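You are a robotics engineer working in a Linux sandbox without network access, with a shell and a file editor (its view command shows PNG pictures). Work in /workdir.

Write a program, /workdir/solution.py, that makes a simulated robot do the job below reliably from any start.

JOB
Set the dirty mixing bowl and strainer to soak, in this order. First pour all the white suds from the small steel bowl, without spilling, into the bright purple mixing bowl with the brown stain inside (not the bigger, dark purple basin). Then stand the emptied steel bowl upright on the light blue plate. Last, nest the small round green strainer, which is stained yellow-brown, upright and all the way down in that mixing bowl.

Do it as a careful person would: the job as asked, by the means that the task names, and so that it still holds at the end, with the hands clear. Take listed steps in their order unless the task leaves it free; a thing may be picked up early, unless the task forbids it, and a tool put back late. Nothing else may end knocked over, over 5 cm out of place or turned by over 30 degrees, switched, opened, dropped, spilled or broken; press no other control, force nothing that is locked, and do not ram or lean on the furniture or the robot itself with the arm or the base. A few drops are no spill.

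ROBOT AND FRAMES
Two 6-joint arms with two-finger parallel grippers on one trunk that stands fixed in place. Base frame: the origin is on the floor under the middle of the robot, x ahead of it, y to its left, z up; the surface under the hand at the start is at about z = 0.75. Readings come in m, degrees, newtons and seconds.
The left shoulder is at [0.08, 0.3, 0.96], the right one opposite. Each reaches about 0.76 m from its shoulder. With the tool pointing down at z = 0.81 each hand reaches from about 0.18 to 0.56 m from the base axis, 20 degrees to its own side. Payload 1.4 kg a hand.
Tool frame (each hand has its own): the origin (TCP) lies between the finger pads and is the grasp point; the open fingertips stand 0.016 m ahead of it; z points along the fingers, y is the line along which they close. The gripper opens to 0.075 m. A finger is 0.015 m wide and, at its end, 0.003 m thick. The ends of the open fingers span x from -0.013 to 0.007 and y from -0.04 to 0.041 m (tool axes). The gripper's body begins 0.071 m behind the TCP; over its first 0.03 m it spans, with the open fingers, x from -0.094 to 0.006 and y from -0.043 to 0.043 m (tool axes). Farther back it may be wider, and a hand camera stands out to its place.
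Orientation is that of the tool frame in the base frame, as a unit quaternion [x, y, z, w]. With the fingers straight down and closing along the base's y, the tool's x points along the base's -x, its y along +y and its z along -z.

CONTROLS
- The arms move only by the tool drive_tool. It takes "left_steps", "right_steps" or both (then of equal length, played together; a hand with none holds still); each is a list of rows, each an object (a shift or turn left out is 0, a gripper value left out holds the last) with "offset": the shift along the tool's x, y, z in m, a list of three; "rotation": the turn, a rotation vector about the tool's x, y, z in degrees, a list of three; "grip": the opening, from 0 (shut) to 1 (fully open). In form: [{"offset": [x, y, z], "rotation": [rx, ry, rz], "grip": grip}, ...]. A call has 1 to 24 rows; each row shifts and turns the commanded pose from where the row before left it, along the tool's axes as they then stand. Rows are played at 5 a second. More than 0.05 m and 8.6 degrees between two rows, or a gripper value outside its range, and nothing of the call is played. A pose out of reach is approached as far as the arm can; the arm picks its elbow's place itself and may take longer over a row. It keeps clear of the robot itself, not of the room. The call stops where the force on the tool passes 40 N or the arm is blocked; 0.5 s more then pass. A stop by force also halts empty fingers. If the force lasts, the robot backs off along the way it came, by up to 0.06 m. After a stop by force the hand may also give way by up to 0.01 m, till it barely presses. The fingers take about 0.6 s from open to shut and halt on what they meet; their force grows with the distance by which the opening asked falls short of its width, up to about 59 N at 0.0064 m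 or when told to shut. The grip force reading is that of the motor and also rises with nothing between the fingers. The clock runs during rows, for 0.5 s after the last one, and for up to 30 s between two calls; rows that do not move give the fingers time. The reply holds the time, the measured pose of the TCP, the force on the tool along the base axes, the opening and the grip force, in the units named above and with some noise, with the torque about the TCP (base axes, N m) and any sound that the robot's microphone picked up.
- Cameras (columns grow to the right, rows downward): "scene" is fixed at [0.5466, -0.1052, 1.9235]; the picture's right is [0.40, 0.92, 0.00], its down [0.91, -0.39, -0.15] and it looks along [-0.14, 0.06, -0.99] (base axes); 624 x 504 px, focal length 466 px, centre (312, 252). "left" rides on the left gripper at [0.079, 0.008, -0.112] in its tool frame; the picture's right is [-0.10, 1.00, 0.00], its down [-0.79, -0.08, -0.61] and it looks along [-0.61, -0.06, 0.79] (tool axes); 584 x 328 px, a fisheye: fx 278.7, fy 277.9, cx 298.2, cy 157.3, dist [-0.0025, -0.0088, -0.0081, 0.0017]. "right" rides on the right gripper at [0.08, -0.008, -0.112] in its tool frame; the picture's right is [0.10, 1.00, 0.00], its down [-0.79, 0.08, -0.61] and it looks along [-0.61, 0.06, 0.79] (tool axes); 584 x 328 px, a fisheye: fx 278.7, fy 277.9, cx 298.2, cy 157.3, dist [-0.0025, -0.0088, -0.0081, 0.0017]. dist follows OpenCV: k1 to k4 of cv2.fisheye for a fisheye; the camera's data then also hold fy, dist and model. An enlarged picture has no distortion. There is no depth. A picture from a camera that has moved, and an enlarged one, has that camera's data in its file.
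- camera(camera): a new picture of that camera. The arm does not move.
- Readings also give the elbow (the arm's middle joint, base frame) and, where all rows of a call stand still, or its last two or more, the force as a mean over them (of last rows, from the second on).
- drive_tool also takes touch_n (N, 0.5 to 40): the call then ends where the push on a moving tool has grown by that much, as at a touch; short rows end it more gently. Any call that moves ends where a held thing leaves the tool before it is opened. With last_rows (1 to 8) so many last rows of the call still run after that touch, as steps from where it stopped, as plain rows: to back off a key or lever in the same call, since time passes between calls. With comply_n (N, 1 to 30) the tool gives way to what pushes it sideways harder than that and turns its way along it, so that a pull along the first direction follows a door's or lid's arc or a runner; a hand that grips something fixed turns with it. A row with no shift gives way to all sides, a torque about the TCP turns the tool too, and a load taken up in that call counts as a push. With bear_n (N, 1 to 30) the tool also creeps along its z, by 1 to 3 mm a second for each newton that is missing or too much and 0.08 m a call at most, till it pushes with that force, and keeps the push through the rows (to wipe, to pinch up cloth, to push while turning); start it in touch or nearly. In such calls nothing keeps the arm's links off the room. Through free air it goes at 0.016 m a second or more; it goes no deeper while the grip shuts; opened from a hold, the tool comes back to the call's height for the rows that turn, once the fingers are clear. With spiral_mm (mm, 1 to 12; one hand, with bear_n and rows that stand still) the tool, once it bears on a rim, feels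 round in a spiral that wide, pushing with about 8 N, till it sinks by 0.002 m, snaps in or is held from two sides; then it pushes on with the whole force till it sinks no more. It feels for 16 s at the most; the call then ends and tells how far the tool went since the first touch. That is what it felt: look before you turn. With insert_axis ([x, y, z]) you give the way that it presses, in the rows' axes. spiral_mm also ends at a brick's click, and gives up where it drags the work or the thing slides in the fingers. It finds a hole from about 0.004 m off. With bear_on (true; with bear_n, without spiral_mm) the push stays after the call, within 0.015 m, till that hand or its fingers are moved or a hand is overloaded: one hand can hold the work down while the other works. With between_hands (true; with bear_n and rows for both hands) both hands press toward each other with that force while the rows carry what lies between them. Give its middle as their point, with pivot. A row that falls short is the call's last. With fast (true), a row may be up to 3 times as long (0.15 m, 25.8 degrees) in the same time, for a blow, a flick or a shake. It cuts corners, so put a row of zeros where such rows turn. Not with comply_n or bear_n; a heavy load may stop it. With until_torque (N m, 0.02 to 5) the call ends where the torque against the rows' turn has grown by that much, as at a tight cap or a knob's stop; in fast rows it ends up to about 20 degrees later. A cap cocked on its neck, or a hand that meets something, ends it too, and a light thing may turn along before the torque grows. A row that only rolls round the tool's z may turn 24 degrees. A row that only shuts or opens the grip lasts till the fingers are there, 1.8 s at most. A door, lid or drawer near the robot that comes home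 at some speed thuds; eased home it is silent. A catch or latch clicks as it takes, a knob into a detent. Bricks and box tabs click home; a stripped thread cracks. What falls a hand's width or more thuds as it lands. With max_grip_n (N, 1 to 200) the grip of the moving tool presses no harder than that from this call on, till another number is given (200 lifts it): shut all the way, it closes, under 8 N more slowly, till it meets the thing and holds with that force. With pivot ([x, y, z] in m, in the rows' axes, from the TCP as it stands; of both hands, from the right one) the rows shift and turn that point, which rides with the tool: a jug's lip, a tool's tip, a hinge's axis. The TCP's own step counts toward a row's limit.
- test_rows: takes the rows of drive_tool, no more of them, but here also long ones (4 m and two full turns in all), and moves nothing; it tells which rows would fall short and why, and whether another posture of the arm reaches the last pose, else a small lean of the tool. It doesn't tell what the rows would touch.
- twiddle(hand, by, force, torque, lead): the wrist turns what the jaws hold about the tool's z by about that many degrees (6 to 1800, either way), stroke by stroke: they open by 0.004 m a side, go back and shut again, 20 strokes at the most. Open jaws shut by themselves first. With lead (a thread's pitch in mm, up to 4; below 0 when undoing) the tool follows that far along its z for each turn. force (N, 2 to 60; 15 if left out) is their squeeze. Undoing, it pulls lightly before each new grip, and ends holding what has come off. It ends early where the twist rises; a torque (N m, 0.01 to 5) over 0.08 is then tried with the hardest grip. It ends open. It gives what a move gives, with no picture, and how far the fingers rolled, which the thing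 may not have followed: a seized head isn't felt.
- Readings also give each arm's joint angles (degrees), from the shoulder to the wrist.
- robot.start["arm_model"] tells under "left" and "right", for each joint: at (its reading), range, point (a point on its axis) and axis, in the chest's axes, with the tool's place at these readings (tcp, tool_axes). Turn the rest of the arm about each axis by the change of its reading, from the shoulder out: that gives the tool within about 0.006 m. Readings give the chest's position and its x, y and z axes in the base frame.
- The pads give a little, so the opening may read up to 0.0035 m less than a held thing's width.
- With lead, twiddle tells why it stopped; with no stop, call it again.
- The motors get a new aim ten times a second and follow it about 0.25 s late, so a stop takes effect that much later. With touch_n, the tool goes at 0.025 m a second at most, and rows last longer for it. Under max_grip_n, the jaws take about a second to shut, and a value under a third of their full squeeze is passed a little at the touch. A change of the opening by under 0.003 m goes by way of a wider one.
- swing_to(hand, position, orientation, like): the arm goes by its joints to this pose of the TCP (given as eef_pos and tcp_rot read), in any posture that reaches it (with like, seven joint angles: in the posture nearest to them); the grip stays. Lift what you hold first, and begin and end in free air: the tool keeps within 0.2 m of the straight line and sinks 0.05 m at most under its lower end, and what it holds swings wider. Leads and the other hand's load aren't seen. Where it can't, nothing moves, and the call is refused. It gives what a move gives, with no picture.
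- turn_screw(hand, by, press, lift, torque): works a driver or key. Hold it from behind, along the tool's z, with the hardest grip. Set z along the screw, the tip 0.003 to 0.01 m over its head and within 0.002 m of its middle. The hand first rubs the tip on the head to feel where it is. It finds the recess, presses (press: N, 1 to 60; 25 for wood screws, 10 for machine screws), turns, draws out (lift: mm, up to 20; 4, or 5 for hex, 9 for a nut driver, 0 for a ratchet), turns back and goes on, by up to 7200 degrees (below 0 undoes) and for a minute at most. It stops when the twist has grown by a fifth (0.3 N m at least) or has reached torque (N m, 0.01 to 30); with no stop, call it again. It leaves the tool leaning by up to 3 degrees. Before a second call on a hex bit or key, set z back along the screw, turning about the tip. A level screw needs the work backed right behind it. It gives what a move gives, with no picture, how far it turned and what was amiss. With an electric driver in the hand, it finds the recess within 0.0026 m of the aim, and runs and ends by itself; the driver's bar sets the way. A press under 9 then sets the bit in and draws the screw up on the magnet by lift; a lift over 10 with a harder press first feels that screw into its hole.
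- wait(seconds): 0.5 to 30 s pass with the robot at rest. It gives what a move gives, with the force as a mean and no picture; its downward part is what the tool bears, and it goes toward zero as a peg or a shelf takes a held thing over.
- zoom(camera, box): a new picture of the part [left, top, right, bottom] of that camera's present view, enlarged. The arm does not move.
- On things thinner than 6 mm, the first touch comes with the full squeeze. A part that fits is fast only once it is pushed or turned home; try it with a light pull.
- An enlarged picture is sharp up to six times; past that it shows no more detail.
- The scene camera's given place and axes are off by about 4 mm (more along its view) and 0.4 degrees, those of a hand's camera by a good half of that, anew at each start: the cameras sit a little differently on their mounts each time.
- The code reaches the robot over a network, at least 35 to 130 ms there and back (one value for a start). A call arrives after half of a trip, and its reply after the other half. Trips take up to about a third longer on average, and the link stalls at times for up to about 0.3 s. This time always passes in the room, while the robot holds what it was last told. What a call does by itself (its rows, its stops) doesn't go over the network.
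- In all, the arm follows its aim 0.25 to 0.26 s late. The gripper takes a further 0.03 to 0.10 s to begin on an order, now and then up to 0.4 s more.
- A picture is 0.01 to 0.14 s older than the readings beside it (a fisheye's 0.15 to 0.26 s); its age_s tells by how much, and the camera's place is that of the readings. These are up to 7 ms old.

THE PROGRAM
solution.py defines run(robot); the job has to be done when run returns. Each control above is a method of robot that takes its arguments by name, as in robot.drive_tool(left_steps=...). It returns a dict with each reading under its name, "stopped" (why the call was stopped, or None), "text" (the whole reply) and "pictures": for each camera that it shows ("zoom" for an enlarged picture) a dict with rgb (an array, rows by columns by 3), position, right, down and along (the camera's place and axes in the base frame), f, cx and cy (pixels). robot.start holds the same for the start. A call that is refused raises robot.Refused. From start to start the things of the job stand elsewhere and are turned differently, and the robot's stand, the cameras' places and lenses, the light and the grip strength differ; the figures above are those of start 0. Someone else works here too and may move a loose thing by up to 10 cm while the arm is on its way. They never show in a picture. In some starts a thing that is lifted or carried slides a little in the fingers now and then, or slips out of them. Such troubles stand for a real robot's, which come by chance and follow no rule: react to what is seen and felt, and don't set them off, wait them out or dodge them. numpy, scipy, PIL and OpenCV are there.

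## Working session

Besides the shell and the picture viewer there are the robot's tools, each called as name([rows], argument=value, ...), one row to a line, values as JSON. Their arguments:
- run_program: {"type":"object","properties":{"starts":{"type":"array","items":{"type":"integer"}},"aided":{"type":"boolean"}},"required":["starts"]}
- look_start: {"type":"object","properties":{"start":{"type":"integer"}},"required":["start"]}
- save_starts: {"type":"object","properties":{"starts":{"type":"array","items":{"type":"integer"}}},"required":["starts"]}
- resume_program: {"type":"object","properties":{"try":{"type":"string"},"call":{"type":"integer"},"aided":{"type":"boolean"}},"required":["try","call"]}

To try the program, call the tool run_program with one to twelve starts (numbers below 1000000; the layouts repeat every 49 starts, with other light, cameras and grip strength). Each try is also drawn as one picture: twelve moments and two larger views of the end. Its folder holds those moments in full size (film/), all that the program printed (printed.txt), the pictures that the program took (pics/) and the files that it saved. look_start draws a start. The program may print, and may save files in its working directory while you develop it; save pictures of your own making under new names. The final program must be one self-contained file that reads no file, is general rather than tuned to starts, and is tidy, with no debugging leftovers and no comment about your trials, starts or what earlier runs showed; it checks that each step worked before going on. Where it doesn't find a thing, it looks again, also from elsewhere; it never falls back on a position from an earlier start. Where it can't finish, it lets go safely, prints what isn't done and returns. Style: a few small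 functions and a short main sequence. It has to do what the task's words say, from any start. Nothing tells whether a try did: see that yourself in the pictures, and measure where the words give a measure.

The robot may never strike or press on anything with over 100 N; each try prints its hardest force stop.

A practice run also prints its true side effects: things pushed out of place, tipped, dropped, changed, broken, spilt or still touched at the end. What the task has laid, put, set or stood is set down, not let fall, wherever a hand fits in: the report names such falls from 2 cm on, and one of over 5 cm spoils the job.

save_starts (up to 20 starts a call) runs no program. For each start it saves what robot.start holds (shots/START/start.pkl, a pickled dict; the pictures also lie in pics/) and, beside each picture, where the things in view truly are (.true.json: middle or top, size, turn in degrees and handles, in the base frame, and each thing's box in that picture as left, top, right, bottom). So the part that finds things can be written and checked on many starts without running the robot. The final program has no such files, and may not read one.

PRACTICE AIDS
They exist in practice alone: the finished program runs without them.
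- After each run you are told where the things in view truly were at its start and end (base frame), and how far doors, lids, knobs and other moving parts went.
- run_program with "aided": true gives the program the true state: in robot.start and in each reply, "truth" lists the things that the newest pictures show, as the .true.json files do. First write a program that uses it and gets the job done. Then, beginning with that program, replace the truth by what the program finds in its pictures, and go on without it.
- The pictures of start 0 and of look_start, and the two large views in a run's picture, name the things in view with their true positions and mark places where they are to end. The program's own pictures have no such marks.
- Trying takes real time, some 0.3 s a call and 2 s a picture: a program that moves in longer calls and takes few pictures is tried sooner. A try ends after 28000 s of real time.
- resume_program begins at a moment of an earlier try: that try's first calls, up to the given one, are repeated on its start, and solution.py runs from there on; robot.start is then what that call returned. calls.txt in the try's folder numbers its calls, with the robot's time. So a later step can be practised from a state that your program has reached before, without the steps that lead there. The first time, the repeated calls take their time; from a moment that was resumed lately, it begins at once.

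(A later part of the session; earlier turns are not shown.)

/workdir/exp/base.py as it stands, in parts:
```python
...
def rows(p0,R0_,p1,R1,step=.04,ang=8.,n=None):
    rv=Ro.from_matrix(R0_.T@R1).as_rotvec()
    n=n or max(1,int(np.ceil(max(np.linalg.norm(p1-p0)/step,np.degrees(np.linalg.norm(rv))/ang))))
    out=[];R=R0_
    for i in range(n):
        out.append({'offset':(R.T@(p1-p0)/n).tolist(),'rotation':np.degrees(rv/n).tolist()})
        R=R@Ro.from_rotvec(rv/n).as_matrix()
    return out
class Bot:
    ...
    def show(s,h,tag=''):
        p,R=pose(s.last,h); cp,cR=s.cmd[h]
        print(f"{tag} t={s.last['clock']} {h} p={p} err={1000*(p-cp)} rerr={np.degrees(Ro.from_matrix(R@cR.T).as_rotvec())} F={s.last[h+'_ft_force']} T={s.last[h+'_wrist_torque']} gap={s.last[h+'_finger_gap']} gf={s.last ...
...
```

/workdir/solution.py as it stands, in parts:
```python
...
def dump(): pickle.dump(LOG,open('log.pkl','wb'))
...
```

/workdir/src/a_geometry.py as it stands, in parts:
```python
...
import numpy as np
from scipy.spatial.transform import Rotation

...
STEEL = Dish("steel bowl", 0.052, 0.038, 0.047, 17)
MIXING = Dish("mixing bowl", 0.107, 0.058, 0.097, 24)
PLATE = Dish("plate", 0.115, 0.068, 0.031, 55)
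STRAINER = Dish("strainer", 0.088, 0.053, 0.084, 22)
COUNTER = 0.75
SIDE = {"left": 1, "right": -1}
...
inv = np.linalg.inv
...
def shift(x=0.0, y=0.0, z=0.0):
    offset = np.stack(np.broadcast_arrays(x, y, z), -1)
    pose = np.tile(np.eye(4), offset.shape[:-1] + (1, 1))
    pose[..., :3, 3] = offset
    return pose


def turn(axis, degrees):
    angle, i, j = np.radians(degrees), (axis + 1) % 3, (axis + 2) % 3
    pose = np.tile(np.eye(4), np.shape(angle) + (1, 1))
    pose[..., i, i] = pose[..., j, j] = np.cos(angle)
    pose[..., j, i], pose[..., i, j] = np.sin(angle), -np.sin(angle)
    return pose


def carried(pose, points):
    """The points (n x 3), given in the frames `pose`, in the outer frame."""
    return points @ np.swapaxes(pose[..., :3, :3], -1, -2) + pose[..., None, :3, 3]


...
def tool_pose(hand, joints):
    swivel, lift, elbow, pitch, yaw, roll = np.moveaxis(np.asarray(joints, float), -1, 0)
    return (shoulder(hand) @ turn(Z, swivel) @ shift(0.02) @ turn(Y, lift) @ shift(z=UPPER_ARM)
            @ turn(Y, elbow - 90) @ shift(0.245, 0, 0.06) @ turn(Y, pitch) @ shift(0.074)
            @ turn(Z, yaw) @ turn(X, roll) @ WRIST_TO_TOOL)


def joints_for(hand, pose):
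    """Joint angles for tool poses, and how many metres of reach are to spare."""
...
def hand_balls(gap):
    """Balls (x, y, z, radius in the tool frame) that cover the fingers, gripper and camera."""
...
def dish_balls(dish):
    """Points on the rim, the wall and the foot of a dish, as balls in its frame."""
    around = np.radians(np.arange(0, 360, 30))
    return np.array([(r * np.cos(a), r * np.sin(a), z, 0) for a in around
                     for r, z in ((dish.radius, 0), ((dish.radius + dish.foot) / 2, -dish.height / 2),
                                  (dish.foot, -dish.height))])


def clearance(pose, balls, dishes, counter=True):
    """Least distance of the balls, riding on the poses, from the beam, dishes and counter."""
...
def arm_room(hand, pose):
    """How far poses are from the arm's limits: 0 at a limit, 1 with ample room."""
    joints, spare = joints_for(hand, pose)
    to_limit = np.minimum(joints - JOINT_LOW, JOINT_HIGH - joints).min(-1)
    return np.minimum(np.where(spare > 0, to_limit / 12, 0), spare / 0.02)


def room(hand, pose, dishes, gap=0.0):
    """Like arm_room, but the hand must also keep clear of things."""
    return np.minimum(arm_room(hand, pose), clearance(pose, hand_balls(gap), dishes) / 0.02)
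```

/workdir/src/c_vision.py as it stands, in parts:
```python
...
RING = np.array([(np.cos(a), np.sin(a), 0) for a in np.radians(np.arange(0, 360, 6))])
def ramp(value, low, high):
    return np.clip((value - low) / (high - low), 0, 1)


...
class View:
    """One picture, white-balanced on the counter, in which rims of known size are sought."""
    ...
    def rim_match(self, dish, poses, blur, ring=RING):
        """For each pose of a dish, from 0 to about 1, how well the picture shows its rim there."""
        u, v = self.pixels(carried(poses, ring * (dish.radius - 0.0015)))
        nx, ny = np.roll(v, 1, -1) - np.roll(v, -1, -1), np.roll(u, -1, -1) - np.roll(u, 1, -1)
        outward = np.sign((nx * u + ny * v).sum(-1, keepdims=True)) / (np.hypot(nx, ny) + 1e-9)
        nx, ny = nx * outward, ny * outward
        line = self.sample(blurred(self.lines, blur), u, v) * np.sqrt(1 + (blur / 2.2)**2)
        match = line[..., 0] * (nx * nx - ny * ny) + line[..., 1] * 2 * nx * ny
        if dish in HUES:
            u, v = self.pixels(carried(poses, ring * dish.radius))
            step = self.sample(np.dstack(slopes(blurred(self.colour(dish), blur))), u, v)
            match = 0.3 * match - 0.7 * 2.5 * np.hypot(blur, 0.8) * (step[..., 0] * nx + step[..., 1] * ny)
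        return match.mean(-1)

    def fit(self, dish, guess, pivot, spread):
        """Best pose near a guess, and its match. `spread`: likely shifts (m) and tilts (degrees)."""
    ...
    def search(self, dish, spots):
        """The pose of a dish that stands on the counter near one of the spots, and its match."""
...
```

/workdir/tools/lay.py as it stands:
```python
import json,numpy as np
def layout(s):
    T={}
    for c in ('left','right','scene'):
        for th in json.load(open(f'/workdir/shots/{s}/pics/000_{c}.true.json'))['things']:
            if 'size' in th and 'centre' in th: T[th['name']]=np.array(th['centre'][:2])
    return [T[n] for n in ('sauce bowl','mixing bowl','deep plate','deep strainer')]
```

View /workdir/view/a.png

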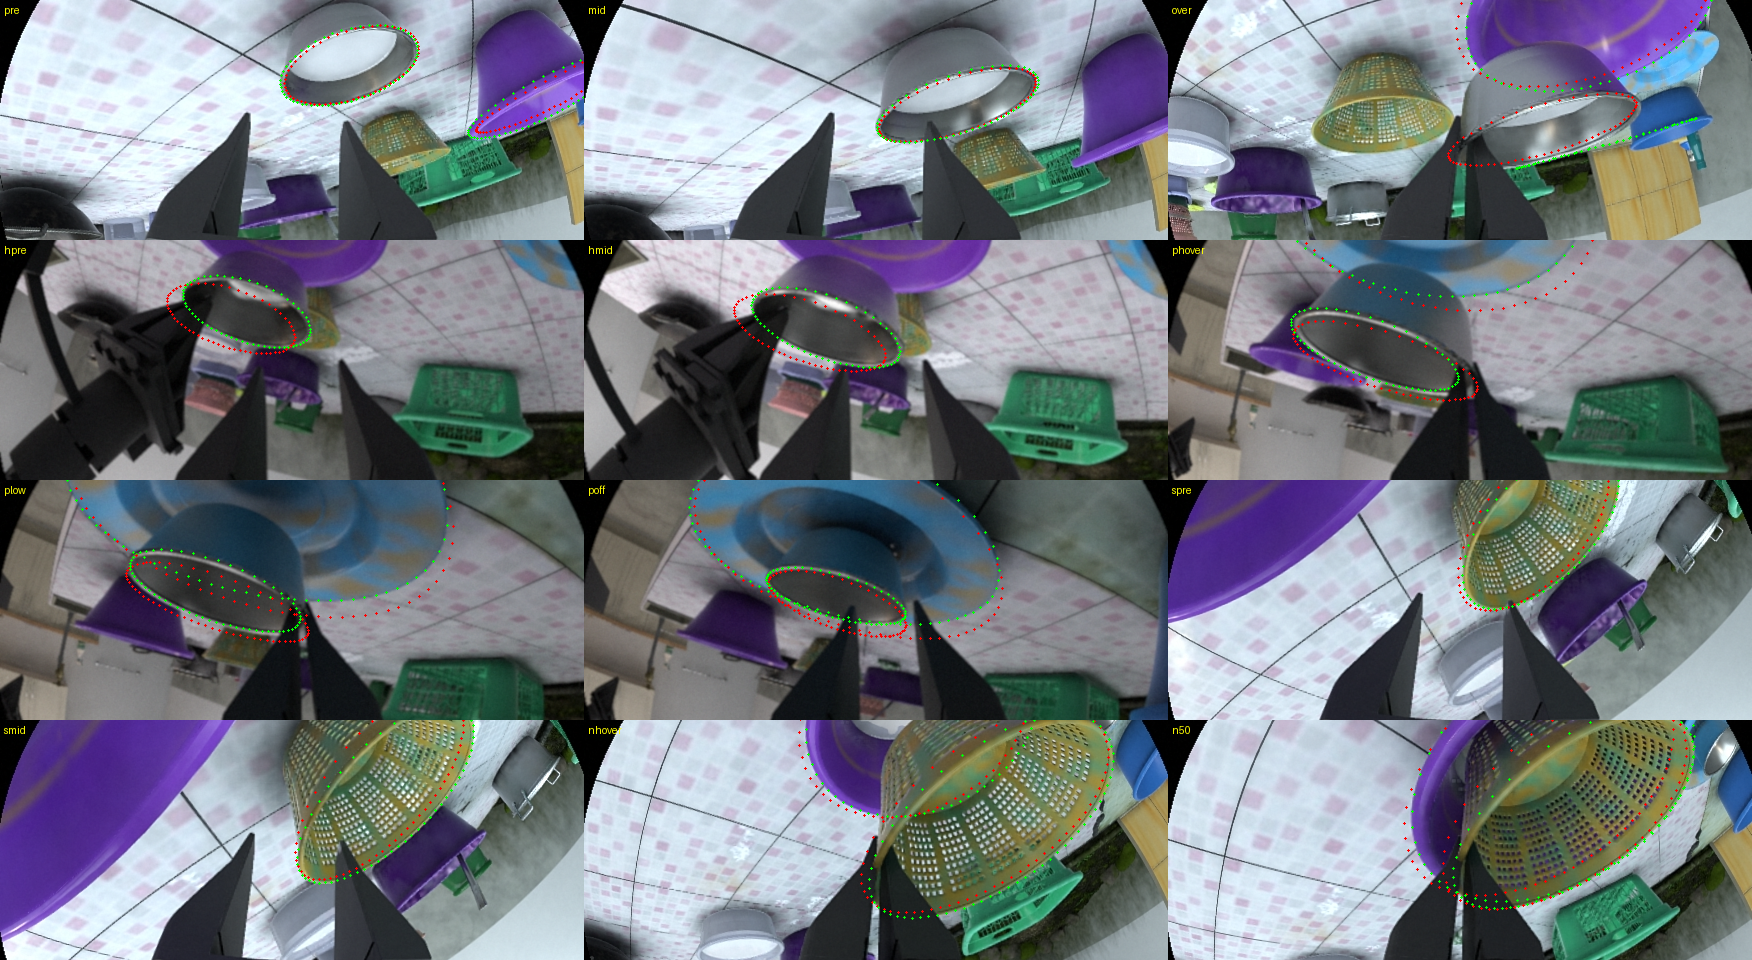

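```bash
cd /workdir; cat > src/b_motion.py <<'E'


# ---------------------------------------------------------------- moving the arms

class Mishap(Exception):
    """A step did not go as it should."""


def apart(a, b):
    """Distance (m) and angle (degrees) between poses."""
    step = inv(a) @ b
    cosine = (np.trace(step[..., :3, :3], axis1=-2, axis2=-1) - 1) / 2
    return np.linalg.norm(step[..., :3, 3], axis=-1), np.degrees(np.arccos(np.clip(cosine, -1, 1)))


def rows_along(path, speed, spin):
    """Rows for drive_tool that ease along a path at about `speed` m/s or `spin` degrees/s."""
    length, angle = apart(path[:-1], path[1:])
    effort = np.r_[0, np.cumsum(5 * np.maximum(length / speed, angle / spin) + 1e-6)]
    time = np.linspace(0, 1, int(1.4 * effort[-1]) + 3)
    eased = np.clip(time - 0.4 * np.sin(2 * np.pi * time) / (2 * np.pi), 0, 1) * effort[-1]
    poses = shift(*(np.interp(eased, effort, path[:, axis, 3]) for axis in range(3)))
    poses[:, :3, :3] = Slerp(effort, Rotation.from_matrix(path[:, :3, :3]))(eased).as_matrix()
    return [{"offset": step[:3, 3].tolist(),
             "rotation": Rotation.from_matrix(step[:3, :3]).as_rotvec(degrees=True).tolist()}
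            for step in inv(poses[:-1]) @ poses[1:]]


def levelled(poses, hold):
    """The tool poses, turned just enough to keep the held dish upright."""
    up = (poses @ inv(hold))[..., :3, 2].reshape(-1, 3)
    righting = Rotation.from_quat(np.c_[up[:, 1], -up[:, 0], 0 * up[:, 0], 1 + up[:, 2]]).as_matrix()
    poses = poses.copy()
    poses[..., :3, :3] = righting.reshape(poses.shape[:-2] + (3, 3)) @ poses[..., :3, :3]
    return poses


class Arm:
    """One arm, with the dish that it holds and how."""

    def __init__(self, robot, hand):
        self.robot, self.hand = robot, hand
        self.dish = self.hold = None
        self.read(robot.start)

    def read(self, reply):
        self.pose = shift(*reply[f"{self.hand}_eef_pos"])
        self.pose[:3, :3] = Rotation.from_quat(reply[f"{self.hand}_tcp_rot"]).as_matrix()
        self.gap = reply[f"{self.hand}_finger_gap"]

    def drive(self, rows):
        for first in range(0, len(rows), 24):
            reply = self.robot.drive_tool(**{f"{self.hand}_steps": rows[first:first + 24]})
            self.read(reply)
            if self.dish and self.gap < 0.0007:
                name, self.dish = self.dish.name, None
                raise Mishap(f"the {name} is not in the {self.hand} hand")
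            if reply["stopped"]:
                raise Mishap(f"the {self.hand} arm was stopped: {reply['stopped']}")

    def follow(self, path, speed=0.2, spin=40):
        self.drive(rows_along(np.array([self.pose, *path]), speed, spin) + [{}])

    def move(self, goal, speed=0.08, tries=3):
        """Go straight to a pose, and make up for what the soft joints fall short."""
        for _ in range(tries):
            self.follow([goal], speed)
            distance, angle = apart(self.pose, goal)
            if distance < 0.0025 and angle < 2:
                break

    def open(self, gap):
        self.dish = None
        self.drive([{"grip": gap / 0.075}, {}])

    def shut(self, dish, hold):
        self.dish, self.hold = dish, hold
        self.drive([{"grip": 0}, {}])

    def balls(self):
        """The hand and its load as balls in the tool frame."""
        if not self.dish:
            return hand_balls(self.gap)
        load = dish_balls(self.dish)
        load[:, :3] = carried(inv(self.hold), load[:, :3])
        return np.vstack([hand_balls(0), load])

    def route(self, goal, dishes, level=False):
        """A path by the joints to a pose, arched so as to clear the dishes, and the room along it."""
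        start, end = joints_for(self.hand, np.array([self.pose, goal]))[0]
        part = np.linspace(0, 1, 41)[:, None]
        arch = np.sin(np.pi * part) ** 0.7 * [0, -1, 0, 0, 0, 0]
        paths = tool_pose(self.hand, [start + part * (end - start) + k * arch for k in (0, 4, 8, 14, 22, 32)])
        if level:
            paths[:, :-1] = levelled(paths[:, :-1], self.hold)
        free = np.minimum(arm_room(self.hand, paths), clearance(paths, self.balls(), dishes) / 0.025)
        best = np.argmax(np.minimum(free[:, 2:-2], 1).min(-1) + np.minimum(free, 1.5).mean(-1) - 0.02 * np.arange(6))
        return paths[best], free[best].min()
E
sed -i 's/import Rotation$/import Rotation, Slerp/' src/a_geometry.py
python3 - <<'E'
s=open('/workdir/src/c_vision.py').read()
s=s.replace("""        return match.mean(-1)
""","""        sight = self.camera["position"] - poses[:, :3, 3]
        openness = (sight * poses[:, :3, 2]).sum(-1) / np.linalg.norm(sight, axis=-1)
        return match.mean(-1) * ramp(openness, -0.05, 0.2)
""")
open('/workdir/src/c_vision.py','w').write(s)
E
cat > src/d_plan.py <<'E'


# ---------------------------------------------------------------- choosing holds and poses

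YAWS = turn(Z, np.arange(0, 360, 10))
PINCH_DEPTH = {STEEL: 0.010, STRAINER: 0.002}
PINCH_SLANTS = {STEEL: (32, 22, 42), STRAINER: (15, 0, 30)}
OPENING = 0.045
POUR_TILTS = np.linspace(0, 100, 21)
HAND_OVER = shift(0.45, 0, 0.97)


def without(dishes, *left_out):
    return {dish: place for dish, place in dishes.items() if dish not in left_out}


def standing(dish, place):
    return shift(place[0], place[1], COUNTER + dish.height)


def merit(score):
    """A room score, where room beyond what is ample counts for little."""
    return np.minimum(score, 0.8) + 0.06 * np.minimum(score, 3)


def best_of(score):
    index = np.unravel_index(np.argmax(score), score.shape)
    return score[index], index


def holds_for(dish, hand):
    """Ways to pinch a dish's wall, with the fingers slanted along it, and a penalty for each."""
    wall = shift(dish.radius - 0.002) @ turn(Y, 180 + dish.lean) @ shift(z=PINCH_DEPTH[dish])
    holds = [wall @ turn(Z, 90 * side * SIDE[hand]) @ turn(Y, -slant)
             for side in (1, -1) for slant in PINCH_SLANTS[dish]]
    crosswise = 0.25 if dish is STEEL else 0
    return np.array(holds), np.array([0, 0.08, 0.12] * 2) + np.repeat([0, crosswise], 3)


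def seat(dish, base):
    """Where a dish is let go, in the frame of the one that it goes on or into."""
    above_floor = 0.007 if base is MIXING else 0
    return shift(z=0.004 + above_floor + dish.height - base.height)


def placings(hand, dish, base, holds, dishes):
    """Tool poses (holds x yaws) that seat a dish on its base, and their merits."""
    poses = standing(base, dishes[base]) @ seat(dish, base) @ YAWS @ holds[:, None]
    others = without(dishes, dish, base)
    score = np.minimum.reduce([room(hand, poses, others, 0.03), room(hand, poses @ shift(z=-0.05), others, 0.03),
                               room(hand, shift(z=base.height + 0.03) @ poses, others)])
    return poses, merit(score) + 0.03 * np.minimum(arm_room(hand, poses), 3)


def pours(hand, holds, dishes, tilts):
    """Tool paths (holds x yaws x lips x tilts) that tip the steel bowl about its lip, and their merits."""
    lips = np.array([180, 150, 210, 120, 240])
    height = MIXING.height + np.interp(tilts, [0, 25, 60, 90], [0.078, 0.06, 0.03, 0.022])
    tipping = shift(-0.008, 0, COUNTER + height) @ turn(Y, tilts) @ shift(-STEEL.radius)
    paths = shift(*dishes[MIXING]) @ YAWS[:, None, None] @ tipping @ turn(Z, lips)[:, None] @ holds[:, None, None, None]
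    score = room(hand, paths, without(dishes, STEEL)).min(-1)
    return paths, merit(score) - 0.001 * np.abs(lips - 180)


def grasps(hand, dish, holds, dishes, may_tip):
    """Tool poses (holds x yaws x tips, in the dish's frame) to take a standing dish, and their merits.

    To reach farther, the hand may come in flatter than the wall: shutting then tips the dish up.
    """
    tips = np.array([0, 10, 20, 30, 40] if may_tip else [0])
    grasp = YAWS[:, None] @ shift(dish.radius) @ turn(Y, tips) @ shift(-dish.radius) @ holds[:, None, None]
    poses, others = standing(dish, dishes[dish]) @ grasp, without(dishes, dish)
    body = hand_balls(OPENING)
    body = body[body[:, 2] < -0.03]
    score = np.minimum.reduce([np.minimum(arm_room(hand, step), clearance(step, body, others) / 0.025)
                               for step in (poses, poses @ shift(z=-0.06))])
    return grasp, np.minimum(score, 1.2) + 0.06 * np.minimum(score, 3) - 0.4 - 0.006 * tips


def plan_grasp(dish, dishes, purpose, may_tip):
    """The hand, hold and grasp that suit both taking a dish and what `purpose` rates."""
    options = []
    for hand in SIDE:
        holds, penalty = holds_for(dish, hand)
        grasp, taking = grasps(hand, dish, holds, dishes, may_tip)
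        if taking.max() > -0.4:
            later = purpose(hand, holds)[:, None, None]
            score, index = best_of(np.minimum(taking, later) + 0.3 * (taking + later) - penalty[:, None, None])
            options.append((score, hand, holds[index[0]], grasp[index], min(taking[index] + 0.4, later[index[0], 0, 0])))
    if not options or max(options, key=lambda option: option[0])[-1] <= 0:
        raise Mishap(f"no hand can get at the {dish.name}")
    return max(options, key=lambda option: option[0])[1:4]


def plan_hand_over(giver, hold, taker, dishes):
    """The steel bowl's pose between the hands, and the taker's hold on the opposite wall."""
    holds, penalty = holds_for(STEEL, taker)
    bowls = HAND_OVER @ YAWS
    taking = bowls @ turn(Z, 180) @ holds[:, None]
    score = np.minimum(arm_room(giver, bowls @ hold), arm_room(taker, taking))
    later = placings(taker, STEEL, PLATE, holds, dishes)[1].max(-1)
    _, (which, yaw) = best_of(np.minimum(merit(score), later[:, None]) + 0.05 * score - penalty[:, None])
    return bowls[yaw], holds[which]
E
cat > src/e_job.py <<'E'


# ---------------------------------------------------------------- keeping track of the counter

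SPOTS = np.mgrid[-0.1:0.95:0.006, -0.7:0.7:0.006].reshape(2, -1).T
CLEAR_MATCH = {STEEL: 0.5, MIXING: 0.4, PLATE: 0.33, STRAINER: 0.4}
FIRST_SIGHT = np.array([0.012, 0.012, 0.008, 3.5, 3.5])
NEXT_SIGHT = np.array([0.005, 0.005, 0.004, 1.5, 1.5])
SLIDE = np.array([0.003, 0.006, 0.005, 6, 4])


class Bench:
    """The robot, its arms, and where the standing dishes were last seen."""

    def __init__(self, robot):
        self.robot = robot
        self.arms = {hand: Arm(robot, hand) for hand in SIDE}
        self.dishes = {}

    def view(self, camera):
        return View(self.robot.camera(camera=camera)["pictures"][camera])

    def holder(self, dish):
        return next((arm for arm in self.arms.values() if arm.dish is dish), None)

    def note(self, view, dishes):
        """Note where the dishes stand in a view; return those that it does not show."""
        unseen = []
        for dish in dishes:
            pose, match = view.search(dish, SPOTS)
            if match > CLEAR_MATCH[dish]:
                self.dishes[dish] = pose[:2, 3]
            else:
                unseen.append(dish)
        return unseen

    def loose(self):
        return [dish for dish in (STEEL, MIXING, PLATE, STRAINER) if not self.holder(dish)]

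    def park(self, arm, swivel=0):
        """Fold an empty arm back, out of the scene camera's way."""
        goal = tool_pose(arm.hand, [swivel * SIDE[arm.hand], -55, 140, 45, 0, 0])
        if not arm.dish and apart(arm.pose, goal)[0] > 0.03:
            arm.follow(arm.route(goal, self.dishes)[0])

    def survey(self, *needed):
        """Find the needed dishes: from above with the arms aside, else with the hands' cameras."""
        for swivel in (0, 50, 100):
            for arm in self.arms.values():
                self.park(arm, swivel)
            unseen = self.note(self.view("scene"), self.loose())
            needed = [dish for dish in needed if dish in unseen]
            if not needed:
                return
        for arm in self.arms.values():
            for swivel in (60, 20, -20, -60) if not arm.dish else ():
                arm.follow(arm.route(tool_pose(arm.hand, [swivel * SIDE[arm.hand], -10, 105, 80, 0, 0]), self.dishes)[0])
                needed = self.note(self.view(arm.hand), needed)
                if not needed:
                    return self.park(arm)
            self.park(arm)
        raise Mishap(f"the {needed[0].name} is not to be seen")

    def check_unmoved(self):
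        """Look from above, and complain if a dish is no longer where the plan took it to be."""
        before = dict(self.dishes)
        self.note(self.view("scene"), self.loose())
        for dish, place in before.items():
            if np.linalg.norm(self.dishes[dish] - place) > 0.02:
                raise Mishap(f"the {dish.name} has been moved")

    def sight(self, arm, view, dish, guess, spread, least):
        """A dish's pose as this hand sees it, which takes out the errors of the arm's readings."""
        pose, match = view.fit(dish, guess, arm.pose[:3, 3], spread)
        if match < least:
            raise Mishap(f"the {arm.hand} hand does not see the {dish.name} where it should be")
        return pose

    def check_hold(self, arm):
        """Measure anew how the dish lies in the fingers; return the view."""
        view = self.view(arm.hand)
        pose, match = view.fit(arm.dish, arm.pose @ inv(arm.hold), arm.pose[:3, 3], SLIDE)
        if match > 0.35:
            hold = inv(pose) @ arm.pose
            arm.hold = turn(Z, -np.degrees(np.arctan2(hold[1, 3], hold[0, 3]))) @ hold
        return view


# ---------------------------------------------------------------- handling a dish

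def pinch(bench, arm, dish, pose, grasp, hold):
    """From in front of a dish, steer the open fingers onto its wall by the hand's camera and shut them."""
    planned, spread = pose @ grasp, FIRST_SIGHT
    for back in (0.035, 0, 0):
        pose, spread = bench.sight(arm, bench.view(arm.hand), dish, pose, spread, 0.42), NEXT_SIGHT
        goal = pose @ grasp
        if arm_room(arm.hand, goal) < 0.5:
            goal[:3, :3] = planned[:3, :3]
        if apart(arm.pose, goal)[0] < 0.004:
            break
        arm.move(goal @ shift(z=-back), 0.06)
    if apart(arm.pose, goal)[0] > 0.008:
        raise Mishap(f"the fingers did not get to the {dish.name}")
    arm.shut(dish, hold)


def rise(bench, arm, height):
    """Go up, leaning away from whatever is in the way."""
    leans = np.array([(0, 0)] + [(r * x, r * y) for r in (0.3, 0.6) for x, y, _ in RING[::5]])
    steps = height * np.array([0.3, 0.65, 1])
    paths = shift(leans[:, :1] * steps, leans[:, 1:] * steps, steps) @ arm.pose
    free = np.minimum(arm_room(arm.hand, paths) * 2, clearance(paths, arm.balls(), bench.dishes, False) / 0.025)
    score = np.minimum(free, 1).mean(-1) + np.minimum(free, 1).min(-1) - 0.2 * np.hypot(*leans.T)
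    arm.follow(paths[np.argmax(score)], 0.08)


def take(bench, dish, purpose, may_tip=True):
    """Have a dish in hand, lifted above the others; return the arm that holds it."""
    arm = bench.holder(dish)
    if arm:
        return arm
    hand, hold, grasp = plan_grasp(dish, bench.dishes, purpose, may_tip)
    arm, pose = bench.arms[hand], standing(dish, bench.dishes[dish])
    arm.open(OPENING)
    arm.follow(arm.route(shift(z=0.02) @ pose @ grasp @ shift(z=-0.06), bench.dishes)[0])
    bench.check_unmoved()
    pinch(bench, arm, dish, pose, grasp, hold)
    del bench.dishes[dish]
    rise(bench, arm, 0.035)
    bench.check_hold(arm)
    rise(bench, arm, 0.095)
    bench.check_hold(arm)
    return arm


def hand_over(bench, giver):
    """Pass the steel bowl to the other hand; return that arm."""
    taker = next(arm for arm in bench.arms.values() if arm is not giver)
    bowl, hold = plan_hand_over(giver.hand, giver.hold, taker.hand, bench.dishes)
    giver.follow(giver.route(bowl @ giver.hold, bench.dishes)[0])
    bench.check_hold(giver)
    bowl, grasp = giver.pose @ inv(giver.hold), turn(Z, 180) @ hold
    taker.open(0.04)
    taker.follow(taker.route(bowl @ grasp @ shift(z=-0.075), bench.dishes)[0])
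    pinch(bench, taker, STEEL, bowl, grasp, hold)
    giver.open(0.03)
    giver.follow([giver.pose @ shift(z=-0.07)], 0.08)
    bench.park(giver)
    bench.check_hold(taker)
    return taker


def set_down(bench, arm, base, heights):
    """Lower the held dish onto its base by the hand's camera, let go and draw back."""
    dish = arm.dish
    poses, score = placings(arm.hand, dish, base, arm.hold[None], bench.dishes)
    yaw = np.argmax(score[0])
    if score[0, yaw] <= 0:
        raise Mishap(f"the {arm.hand} hand cannot get at the {base.name}")
    arm.follow(arm.route(shift(z=base.height + 0.035) @ poses[0, yaw], bench.dishes)[0])
    bench.check_unmoved()
    pose, spread = standing(base, bench.dishes[base]), FIRST_SIGHT
    for height in heights:
        view = bench.check_hold(arm)
        pose = bench.sight(arm, view, base, pose, spread, 0.1)
        arm.move(pose @ seat(dish, base) @ shift(z=height) @ YAWS[yaw] @ arm.hold, 0.05, tries=2)
    gap = 0.008 if base is MIXING else 0.025
    arm.open(gap)
    arm.follow([pose @ shift(z=0.015) @ inv(pose) @ arm.pose @ shift(z=-0.035)], 0.04)
    view = bench.view(arm.hand)
    pose = bench.sight(arm, view, base, pose, NEXT_SIGHT, 0.1)
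    seated = inv(pose) @ bench.sight(arm, view, dish, pose @ seat(dish, base), NEXT_SIGHT * 2, 0.1)
    print('seated', seated[:3, 3], np.degrees(seated[:2, 2]))
    rise(bench, arm, 0.05)


# ---------------------------------------------------------------- the job

def pour_suds(bench):
    bench.survey(*bench.loose())
    rate = lambda hand, holds: pours(hand, holds, bench.dishes, POUR_TILTS[::4])[1].max((1, 2))
    arm = take(bench, STEEL, rate, may_tip=False)
    paths, score = pours(arm.hand, arm.hold[None], bench.dishes, POUR_TILTS)
    paths, score = paths.reshape(-1, len(POUR_TILTS), 4, 4), score.ravel()
    options = []
    for index in np.argsort(-score)[:12]:
        carry, free = arm.route(paths[index, 0], bench.dishes, level=True)
        options.append((min(score[index], free) + score[index] - 0.001 * apart(arm.pose, paths[index, 0])[1], index, carry))
    _, index, carry = max(options, key=lambda option: option[0])
    arm.follow(carry, 0.1, 30)
    bench.check_unmoved()
    bench.check_hold(arm)
    arm.follow(paths[index, :11], 0.06, 14)
    bench.check_hold(arm)
    arm.follow(paths[index, 11:], 0.06, 18)
    arm.read(bench.robot.wait(seconds=2))
    bench.check_hold(arm)
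    arm.follow(paths[index, ::-1])


def stand_on_plate(bench):
    bench.survey(PLATE, *([] if bench.holder(STEEL) else [STEEL]))
    rate = lambda hand, holds: np.maximum(placings(hand, STEEL, PLATE, holds, bench.dishes)[1].max(-1), 0.5)
    arm = take(bench, STEEL, rate)
    if placings(arm.hand, STEEL, PLATE, arm.hold[None], bench.dishes)[1].max() < 0.8:
        arm = hand_over(bench, arm)
    set_down(bench, arm, PLATE, (0.03, 0.012, 0))


def nest_strainer(bench):
    bench.survey(MIXING, *([] if bench.holder(STRAINER) else [STRAINER]))
    rate = lambda hand, holds: placings(hand, STRAINER, MIXING, holds, bench.dishes)[1].max(-1)
    arm = take(bench, STRAINER, rate)
    set_down(bench, arm, MIXING, (0.07, 0.025, 0.01, 0))


def back_off(bench):
    for arm in bench.arms.values():
        if not arm.dish and clearance(arm.pose, arm.balls(), bench.dishes) < 0.06:
            arm.open(max(arm.gap, 0.02))
            arm.follow([arm.pose @ shift(z=-0.04)], 0.08)
            rise(bench, arm, 0.04)


def run(robot):
    bench = Bench(robot)
    bench.note(View(robot.start["pictures"]["scene"]), bench.loose())
    for arm in bench.arms.values():
        rise(bench, arm, 0.05)
    for step in (pour_suds, stand_on_plate, nest_strainer):
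        for _ in range(5):
            try:
                step(bench)
                break
            except Mishap as mishap:
                print(f"{step.__name__}: {mishap}")
                back_off(bench)
        else:
            print('not done')
            return
    bench.survey()
E
cat > exp/dbg.py <<'E'


# ======== diagnostics (practice only)
import pickle, sys, traceback
np.set_printoptions(precision=3, suppress=True, linewidth=200)
_N = {'sauce bowl': 'steel', 'mixing bowl': 'mix', 'deep plate': 'plate', 'deep strainer': 'str'}
_LOG = []; _T = {}; _OUT = []; _S = {'t': 0, 'n': 0}
_print = print
def _w(s): _OUT.append(f"{_S['n']:3d} {_S['t']:6.1f} {s}")
def print(*a):
    s = ' '.join(str(x) for x in a); _w('## ' + s); _print(f"[{_S['t']:.0f}]", s)
def _who():
    f = sys._getframe(2); o = []
    while f:
        n = f.f_code.co_name
        if f.f_code.co_filename == _who.__code__.co_filename and not n.startswith(('_', '<')) and n not in ('run', 'drive', 'follow', 'view'): o.append(n)
        f = f.f_back
    return '/'.join(o[::-1])
class _Robot:
    def __init__(s, r): s.r = r; s.start = r.start; s.Refused = r.Refused
    def __getattr__(s, name):
        def _call(**k):
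            r = getattr(s.r, name)(**k); _S['n'] += 1; _S['t'] = r.get('clock', _S['t']); o = ''
            for t in r.get('truth', []):
                if t['name'] in _N:
                    v = (t['centre'], t['tilt'])
                    if _T.get(t['name']) != v: o += f" {_N[t['name']]}={v[0]}/{v[1]}"
                    _T[t['name']] = v
            if name == 'drive_tool':
                h = 'left' if 'left_steps' in k else 'right'
                p = shift(*r[h + '_eef_pos']); p[:3, :3] = Rotation.from_quat(r[h + '_tcp_rot']).as_matrix()
                extra = [l for l in r['text'].split('\n') if not l.startswith(('left', 'right', 'chest', 'clock'))]
                _w(f"{_who()} {h[0]} n={len(k[h + '_steps'])} p={p[:3, 3]} q={joints_for(h, p)[0].round().astype(int)} g={r[h + '_finger_gap']} F={np.linalg.norm(r[h + '_ft_force']):.0f}{o} {extra or ''}")
                if extra: _print(f"[{_S['t']:.0f}]", _who(), extra)
            elif o: _w(f"{_who()} {name}{o}")
            return r
        return _call
_fit = View.fit
def _fit2(self, dish, guess, pivot, spread, *a, **k):
    T, m = _fit(self, dish, guess, pivot, spread, *a, **k)
    who = _who()
    if not hasattr(self, 'idx'): self.idx = len(_LOG); _LOG.append(dict(pic=self.camera, n=_S['n'], t=_S['t'], who=who, truth=dict(_T), fits=[]))
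    _LOG[self.idx]['fits'].append(dict(dish=dish.name, guess=guess, pivot=pivot, spread=spread, pose=T, match=m, who=who))
    D = inv(guess) @ T; tcp = inv(T) @ np.r_[pivot, 1]
    if 'search' in who: _w(f"    {who.split('/')[-3]} {dish.name} {m:.2f} {T[:2, 3]}")
    else: _w(f"    #{self.idx} {who.split('/')[-1]} {dish.name} {m:.2f} d={(1000 * D[:3, 3]).round()} dn={np.degrees(D[:2, 2]).round()} n={np.degrees(T[:2, 2]).round()} tcp r={1000 * np.hypot(*tcp[:2]):.0f} z={1000 * tcp[2]:.0f}")
    return T, m
View.fit = _fit2
_run = run
def run(robot):
    try: _run(_Robot(robot))
    finally:
        pickle.dump(_LOG, open('log.pkl', 'wb')); open('trace.txt', 'w').write('\n'.join(_OUT) + '\n')
E
cat > build.sh <<'E'
#!/bin/bash
cd /workdir; cat src/a_geometry.py src/b_motion.py src/c_vision.py src/d_plan.py src/e_job.py > core.py
if [ "$1" = clean ]; then cp core.py solution.py; else cat core.py exp/dbg.py > solution.py; fi
python3 -c "import ast;ast.parse(open('solution.py').read())" && wc -l core.py
E
chmod +x build.sh; ./build.sh
cat > tools/feas3.py <<'E'
import sys,time;sys.path+=['.','tools']
from core import *
from lay import layout
np.set_printoptions(precision=2,suppress=True,linewidth=200)
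def desc(d,hand,hold,grasp,W):
    H=holds_for(d,hand)[0]; i=np.argmin(np.abs(H-hold).sum((1,2))); T=standing(d,W[d])@grasp
    return f"{hand[0]} h{i} q={joints_for(hand,T)[0].round().astype(int)} room={arm_room(hand,T):.1f} clr={clearance(T,hand_balls(.045),without(W,d),False):.3f} tip={np.degrees(np.arccos(min(1,(grasp@inv(hold))[2,2]))):.0f}"
for s in list(range(0,49,4))+[7,30,34,37,41,45]:
    W=dict(zip((STEEL,MIXING,PLATE,STRAINER),layout(s))); t=time.time()
    hand,hold,grasp=plan_grasp(STEEL,W,lambda h,H:pours(h,H,W,POUR_TILTS[::4])[1].max((1,2)),False)
    o=desc(STEEL,hand,hold,grasp,W)+' pour %.2f direct %.2f'%(pours(hand,hold[None],W,POUR_TILTS)[1].max(),placings(hand,STEEL,PLATE,hold[None],W)[1].max())
    W[STEEL]=W[PLATE]
    hand,hold,grasp=plan_grasp(STRAINER,W,lambda h,H:placings(h,STRAINER,MIXING,H,W)[1].max(-1),True)
    print(s,o,'|',desc(STRAINER,hand,hold,grasp,W),'%.1f'%(time.time()-t))
E
python3 tools/feas3.py
```

```text
679 core.py
0 r h0 q=[  6  26 126  -4 -18  56] room=4.1 clr=0.057 tip=0 pour 0.87 direct -1.52 | r h0 q=[19 62 52 32 -9 81] room=1.4 clr=0.032 tip=10 0.1
4 r h0 q=[ 11  11 147   0 -29  80] room=2.3 clr=0.065 tip=0 pour 0.89 direct -1.72 | l h0 q=[-20  60  55  30   4 -73] room=1.7 clr=0.048 tip=10 0.1
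8 r h0 q=[  2  38 105   4 -16  53] room=5.4 clr=0.057 tip=0 pour 0.86 direct -7.93 | r h2 q=[15 67 50 13 -4 65] room=1.3 clr=0.029 tip=20 0.1
12 l h0 q=[-57  53  74  40  34 -99] room=1.6 clr=0.065 tip=0 pour 0.87 direct 0.95 | l h1 q=[ -8  73  50  -1 -28 -74] room=1.3 clr=0.033 tip=40 0.1
16 l h0 q=[-24  56  68  42 -34  37] room=2.9 clr=0.045 tip=0 pour 0.86 direct 0.95 | l h0 q=[ 39  41  86  37 -21  -7] room=4.3 clr=0.121 tip=0 0.1
20 r h0 q=[  7  28 123  -3 -18  57] room=4.3 clr=0.058 tip=0 pour 0.90 direct -5.79 | l h0 q=[-18  59  58  29   8 -80] room=1.9 clr=0.042 tip=10 0.1
24 l h0 q=[-54  66  53  26   0 -29] room=1.5 clr=0.080 tip=0 pour 0.89 direct 0.95 | l h0 q=[-14  62  52  32   6 -76] room=1.4 clr=0.041 tip=10 0.1
28 r h0 q=[ -9  26 124  13  32 -29] room=4.2 clr=0.091 tip=0 pour 0.90 direct -1.56 | l h0 q=[-20  63  55  18   9 -83] room=1.7 clr=0.033 tip=20 0.1
32 r h0 q=[-15  30 120  -4 -12  47] room=4.6 clr=0.058 tip=0 pour 0.95 direct -0.98 | r h3 q=[ 23  63  49  35  14 -88] room=1.2 clr=0.036 tip=10 0.1
36 r h0 q=[ -2  38 107   0  -2  32] room=5.7 clr=0.060 tip=0 pour 0.93 direct -5.49 | l h0 q=[-26  66  50  21  12 -87] room=1.3 clr=0.033 tip=20 0.1
40 r h0 q=[-19  26 124  19  34 -41] room=4.2 clr=0.069 tip=0 pour 0.90 direct -0.31 | l h0 q=[-22  60  52  45  12 -82] room=1.4 clr=0.047 tip=0 0.1
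44 r h0 q=[  0  23 131  -1  25  -9] room=3.7 clr=0.080 tip=0 pour 0.90 direct -2.94 | l h0 q=[-18  59  63  14   7 -81] room=2.3 clr=0.038 tip=20 0.1
48 r h0 q=[ 10  28 122   3 -24  69] room=4.1 clr=0.056 tip=0 pour 0.90 direct -6.47 | l h0 q=[-15  56  59  42  13 -85] room=2.0 clr=0.049 tip=0 0.1
7 r h0 q=[  2  35 110   5 -21  62] room=4.7 clr=0.057 tip=0 pour 0.88 direct -3.55 | r h0 q=[20 66 49 21 -8 82] room=1.2 clr=0.035 tip=20 0.1
30 r h0 q=[ 19  23 130   4 -28  78] room=3.3 clr=0.056 tip=0 pour 0.86 direct -5.62 | l h1 q=[-13  68  54   8 -13 -79] room=1.6 clr=0.037 tip=30 0.1
34 r h0 q=[ -2  29 122  -5 -13  49] room=4.4 clr=0.051 tip=0 pour 0.91 direct -1.22 | l h3 q=[-18  64  59   7 -24  98] room=1.7 clr=0.048 tip=30 0.1
37 l h0 q=[-22  59  63  46 -34  39] room=2.4 clr=0.037 tip=0 pour 0.86 direct 0.95 | l h0 q=[ 44  40  88  34 -19 -12] room=4.5 clr=0.139 tip=0 0.1
41 r h0 q=[-88  20 133  36  35 -76] room=3.5 clr=0.052 tip=0 pour 0.87 direct 0.95 | r h0 q=[-27  50  68  44  20  10] room=2.9 clr=0.084 tip=0 0.1
45 l h0 q=[-14  58  66  43 -34  37] room=2.6 clr=0.045 tip=0 pour 0.86 direct 0.95 | l h0 q=[ 40  44  79  36 -18 -17] room=4.1 clr=0.126 tip=0 0.1
```

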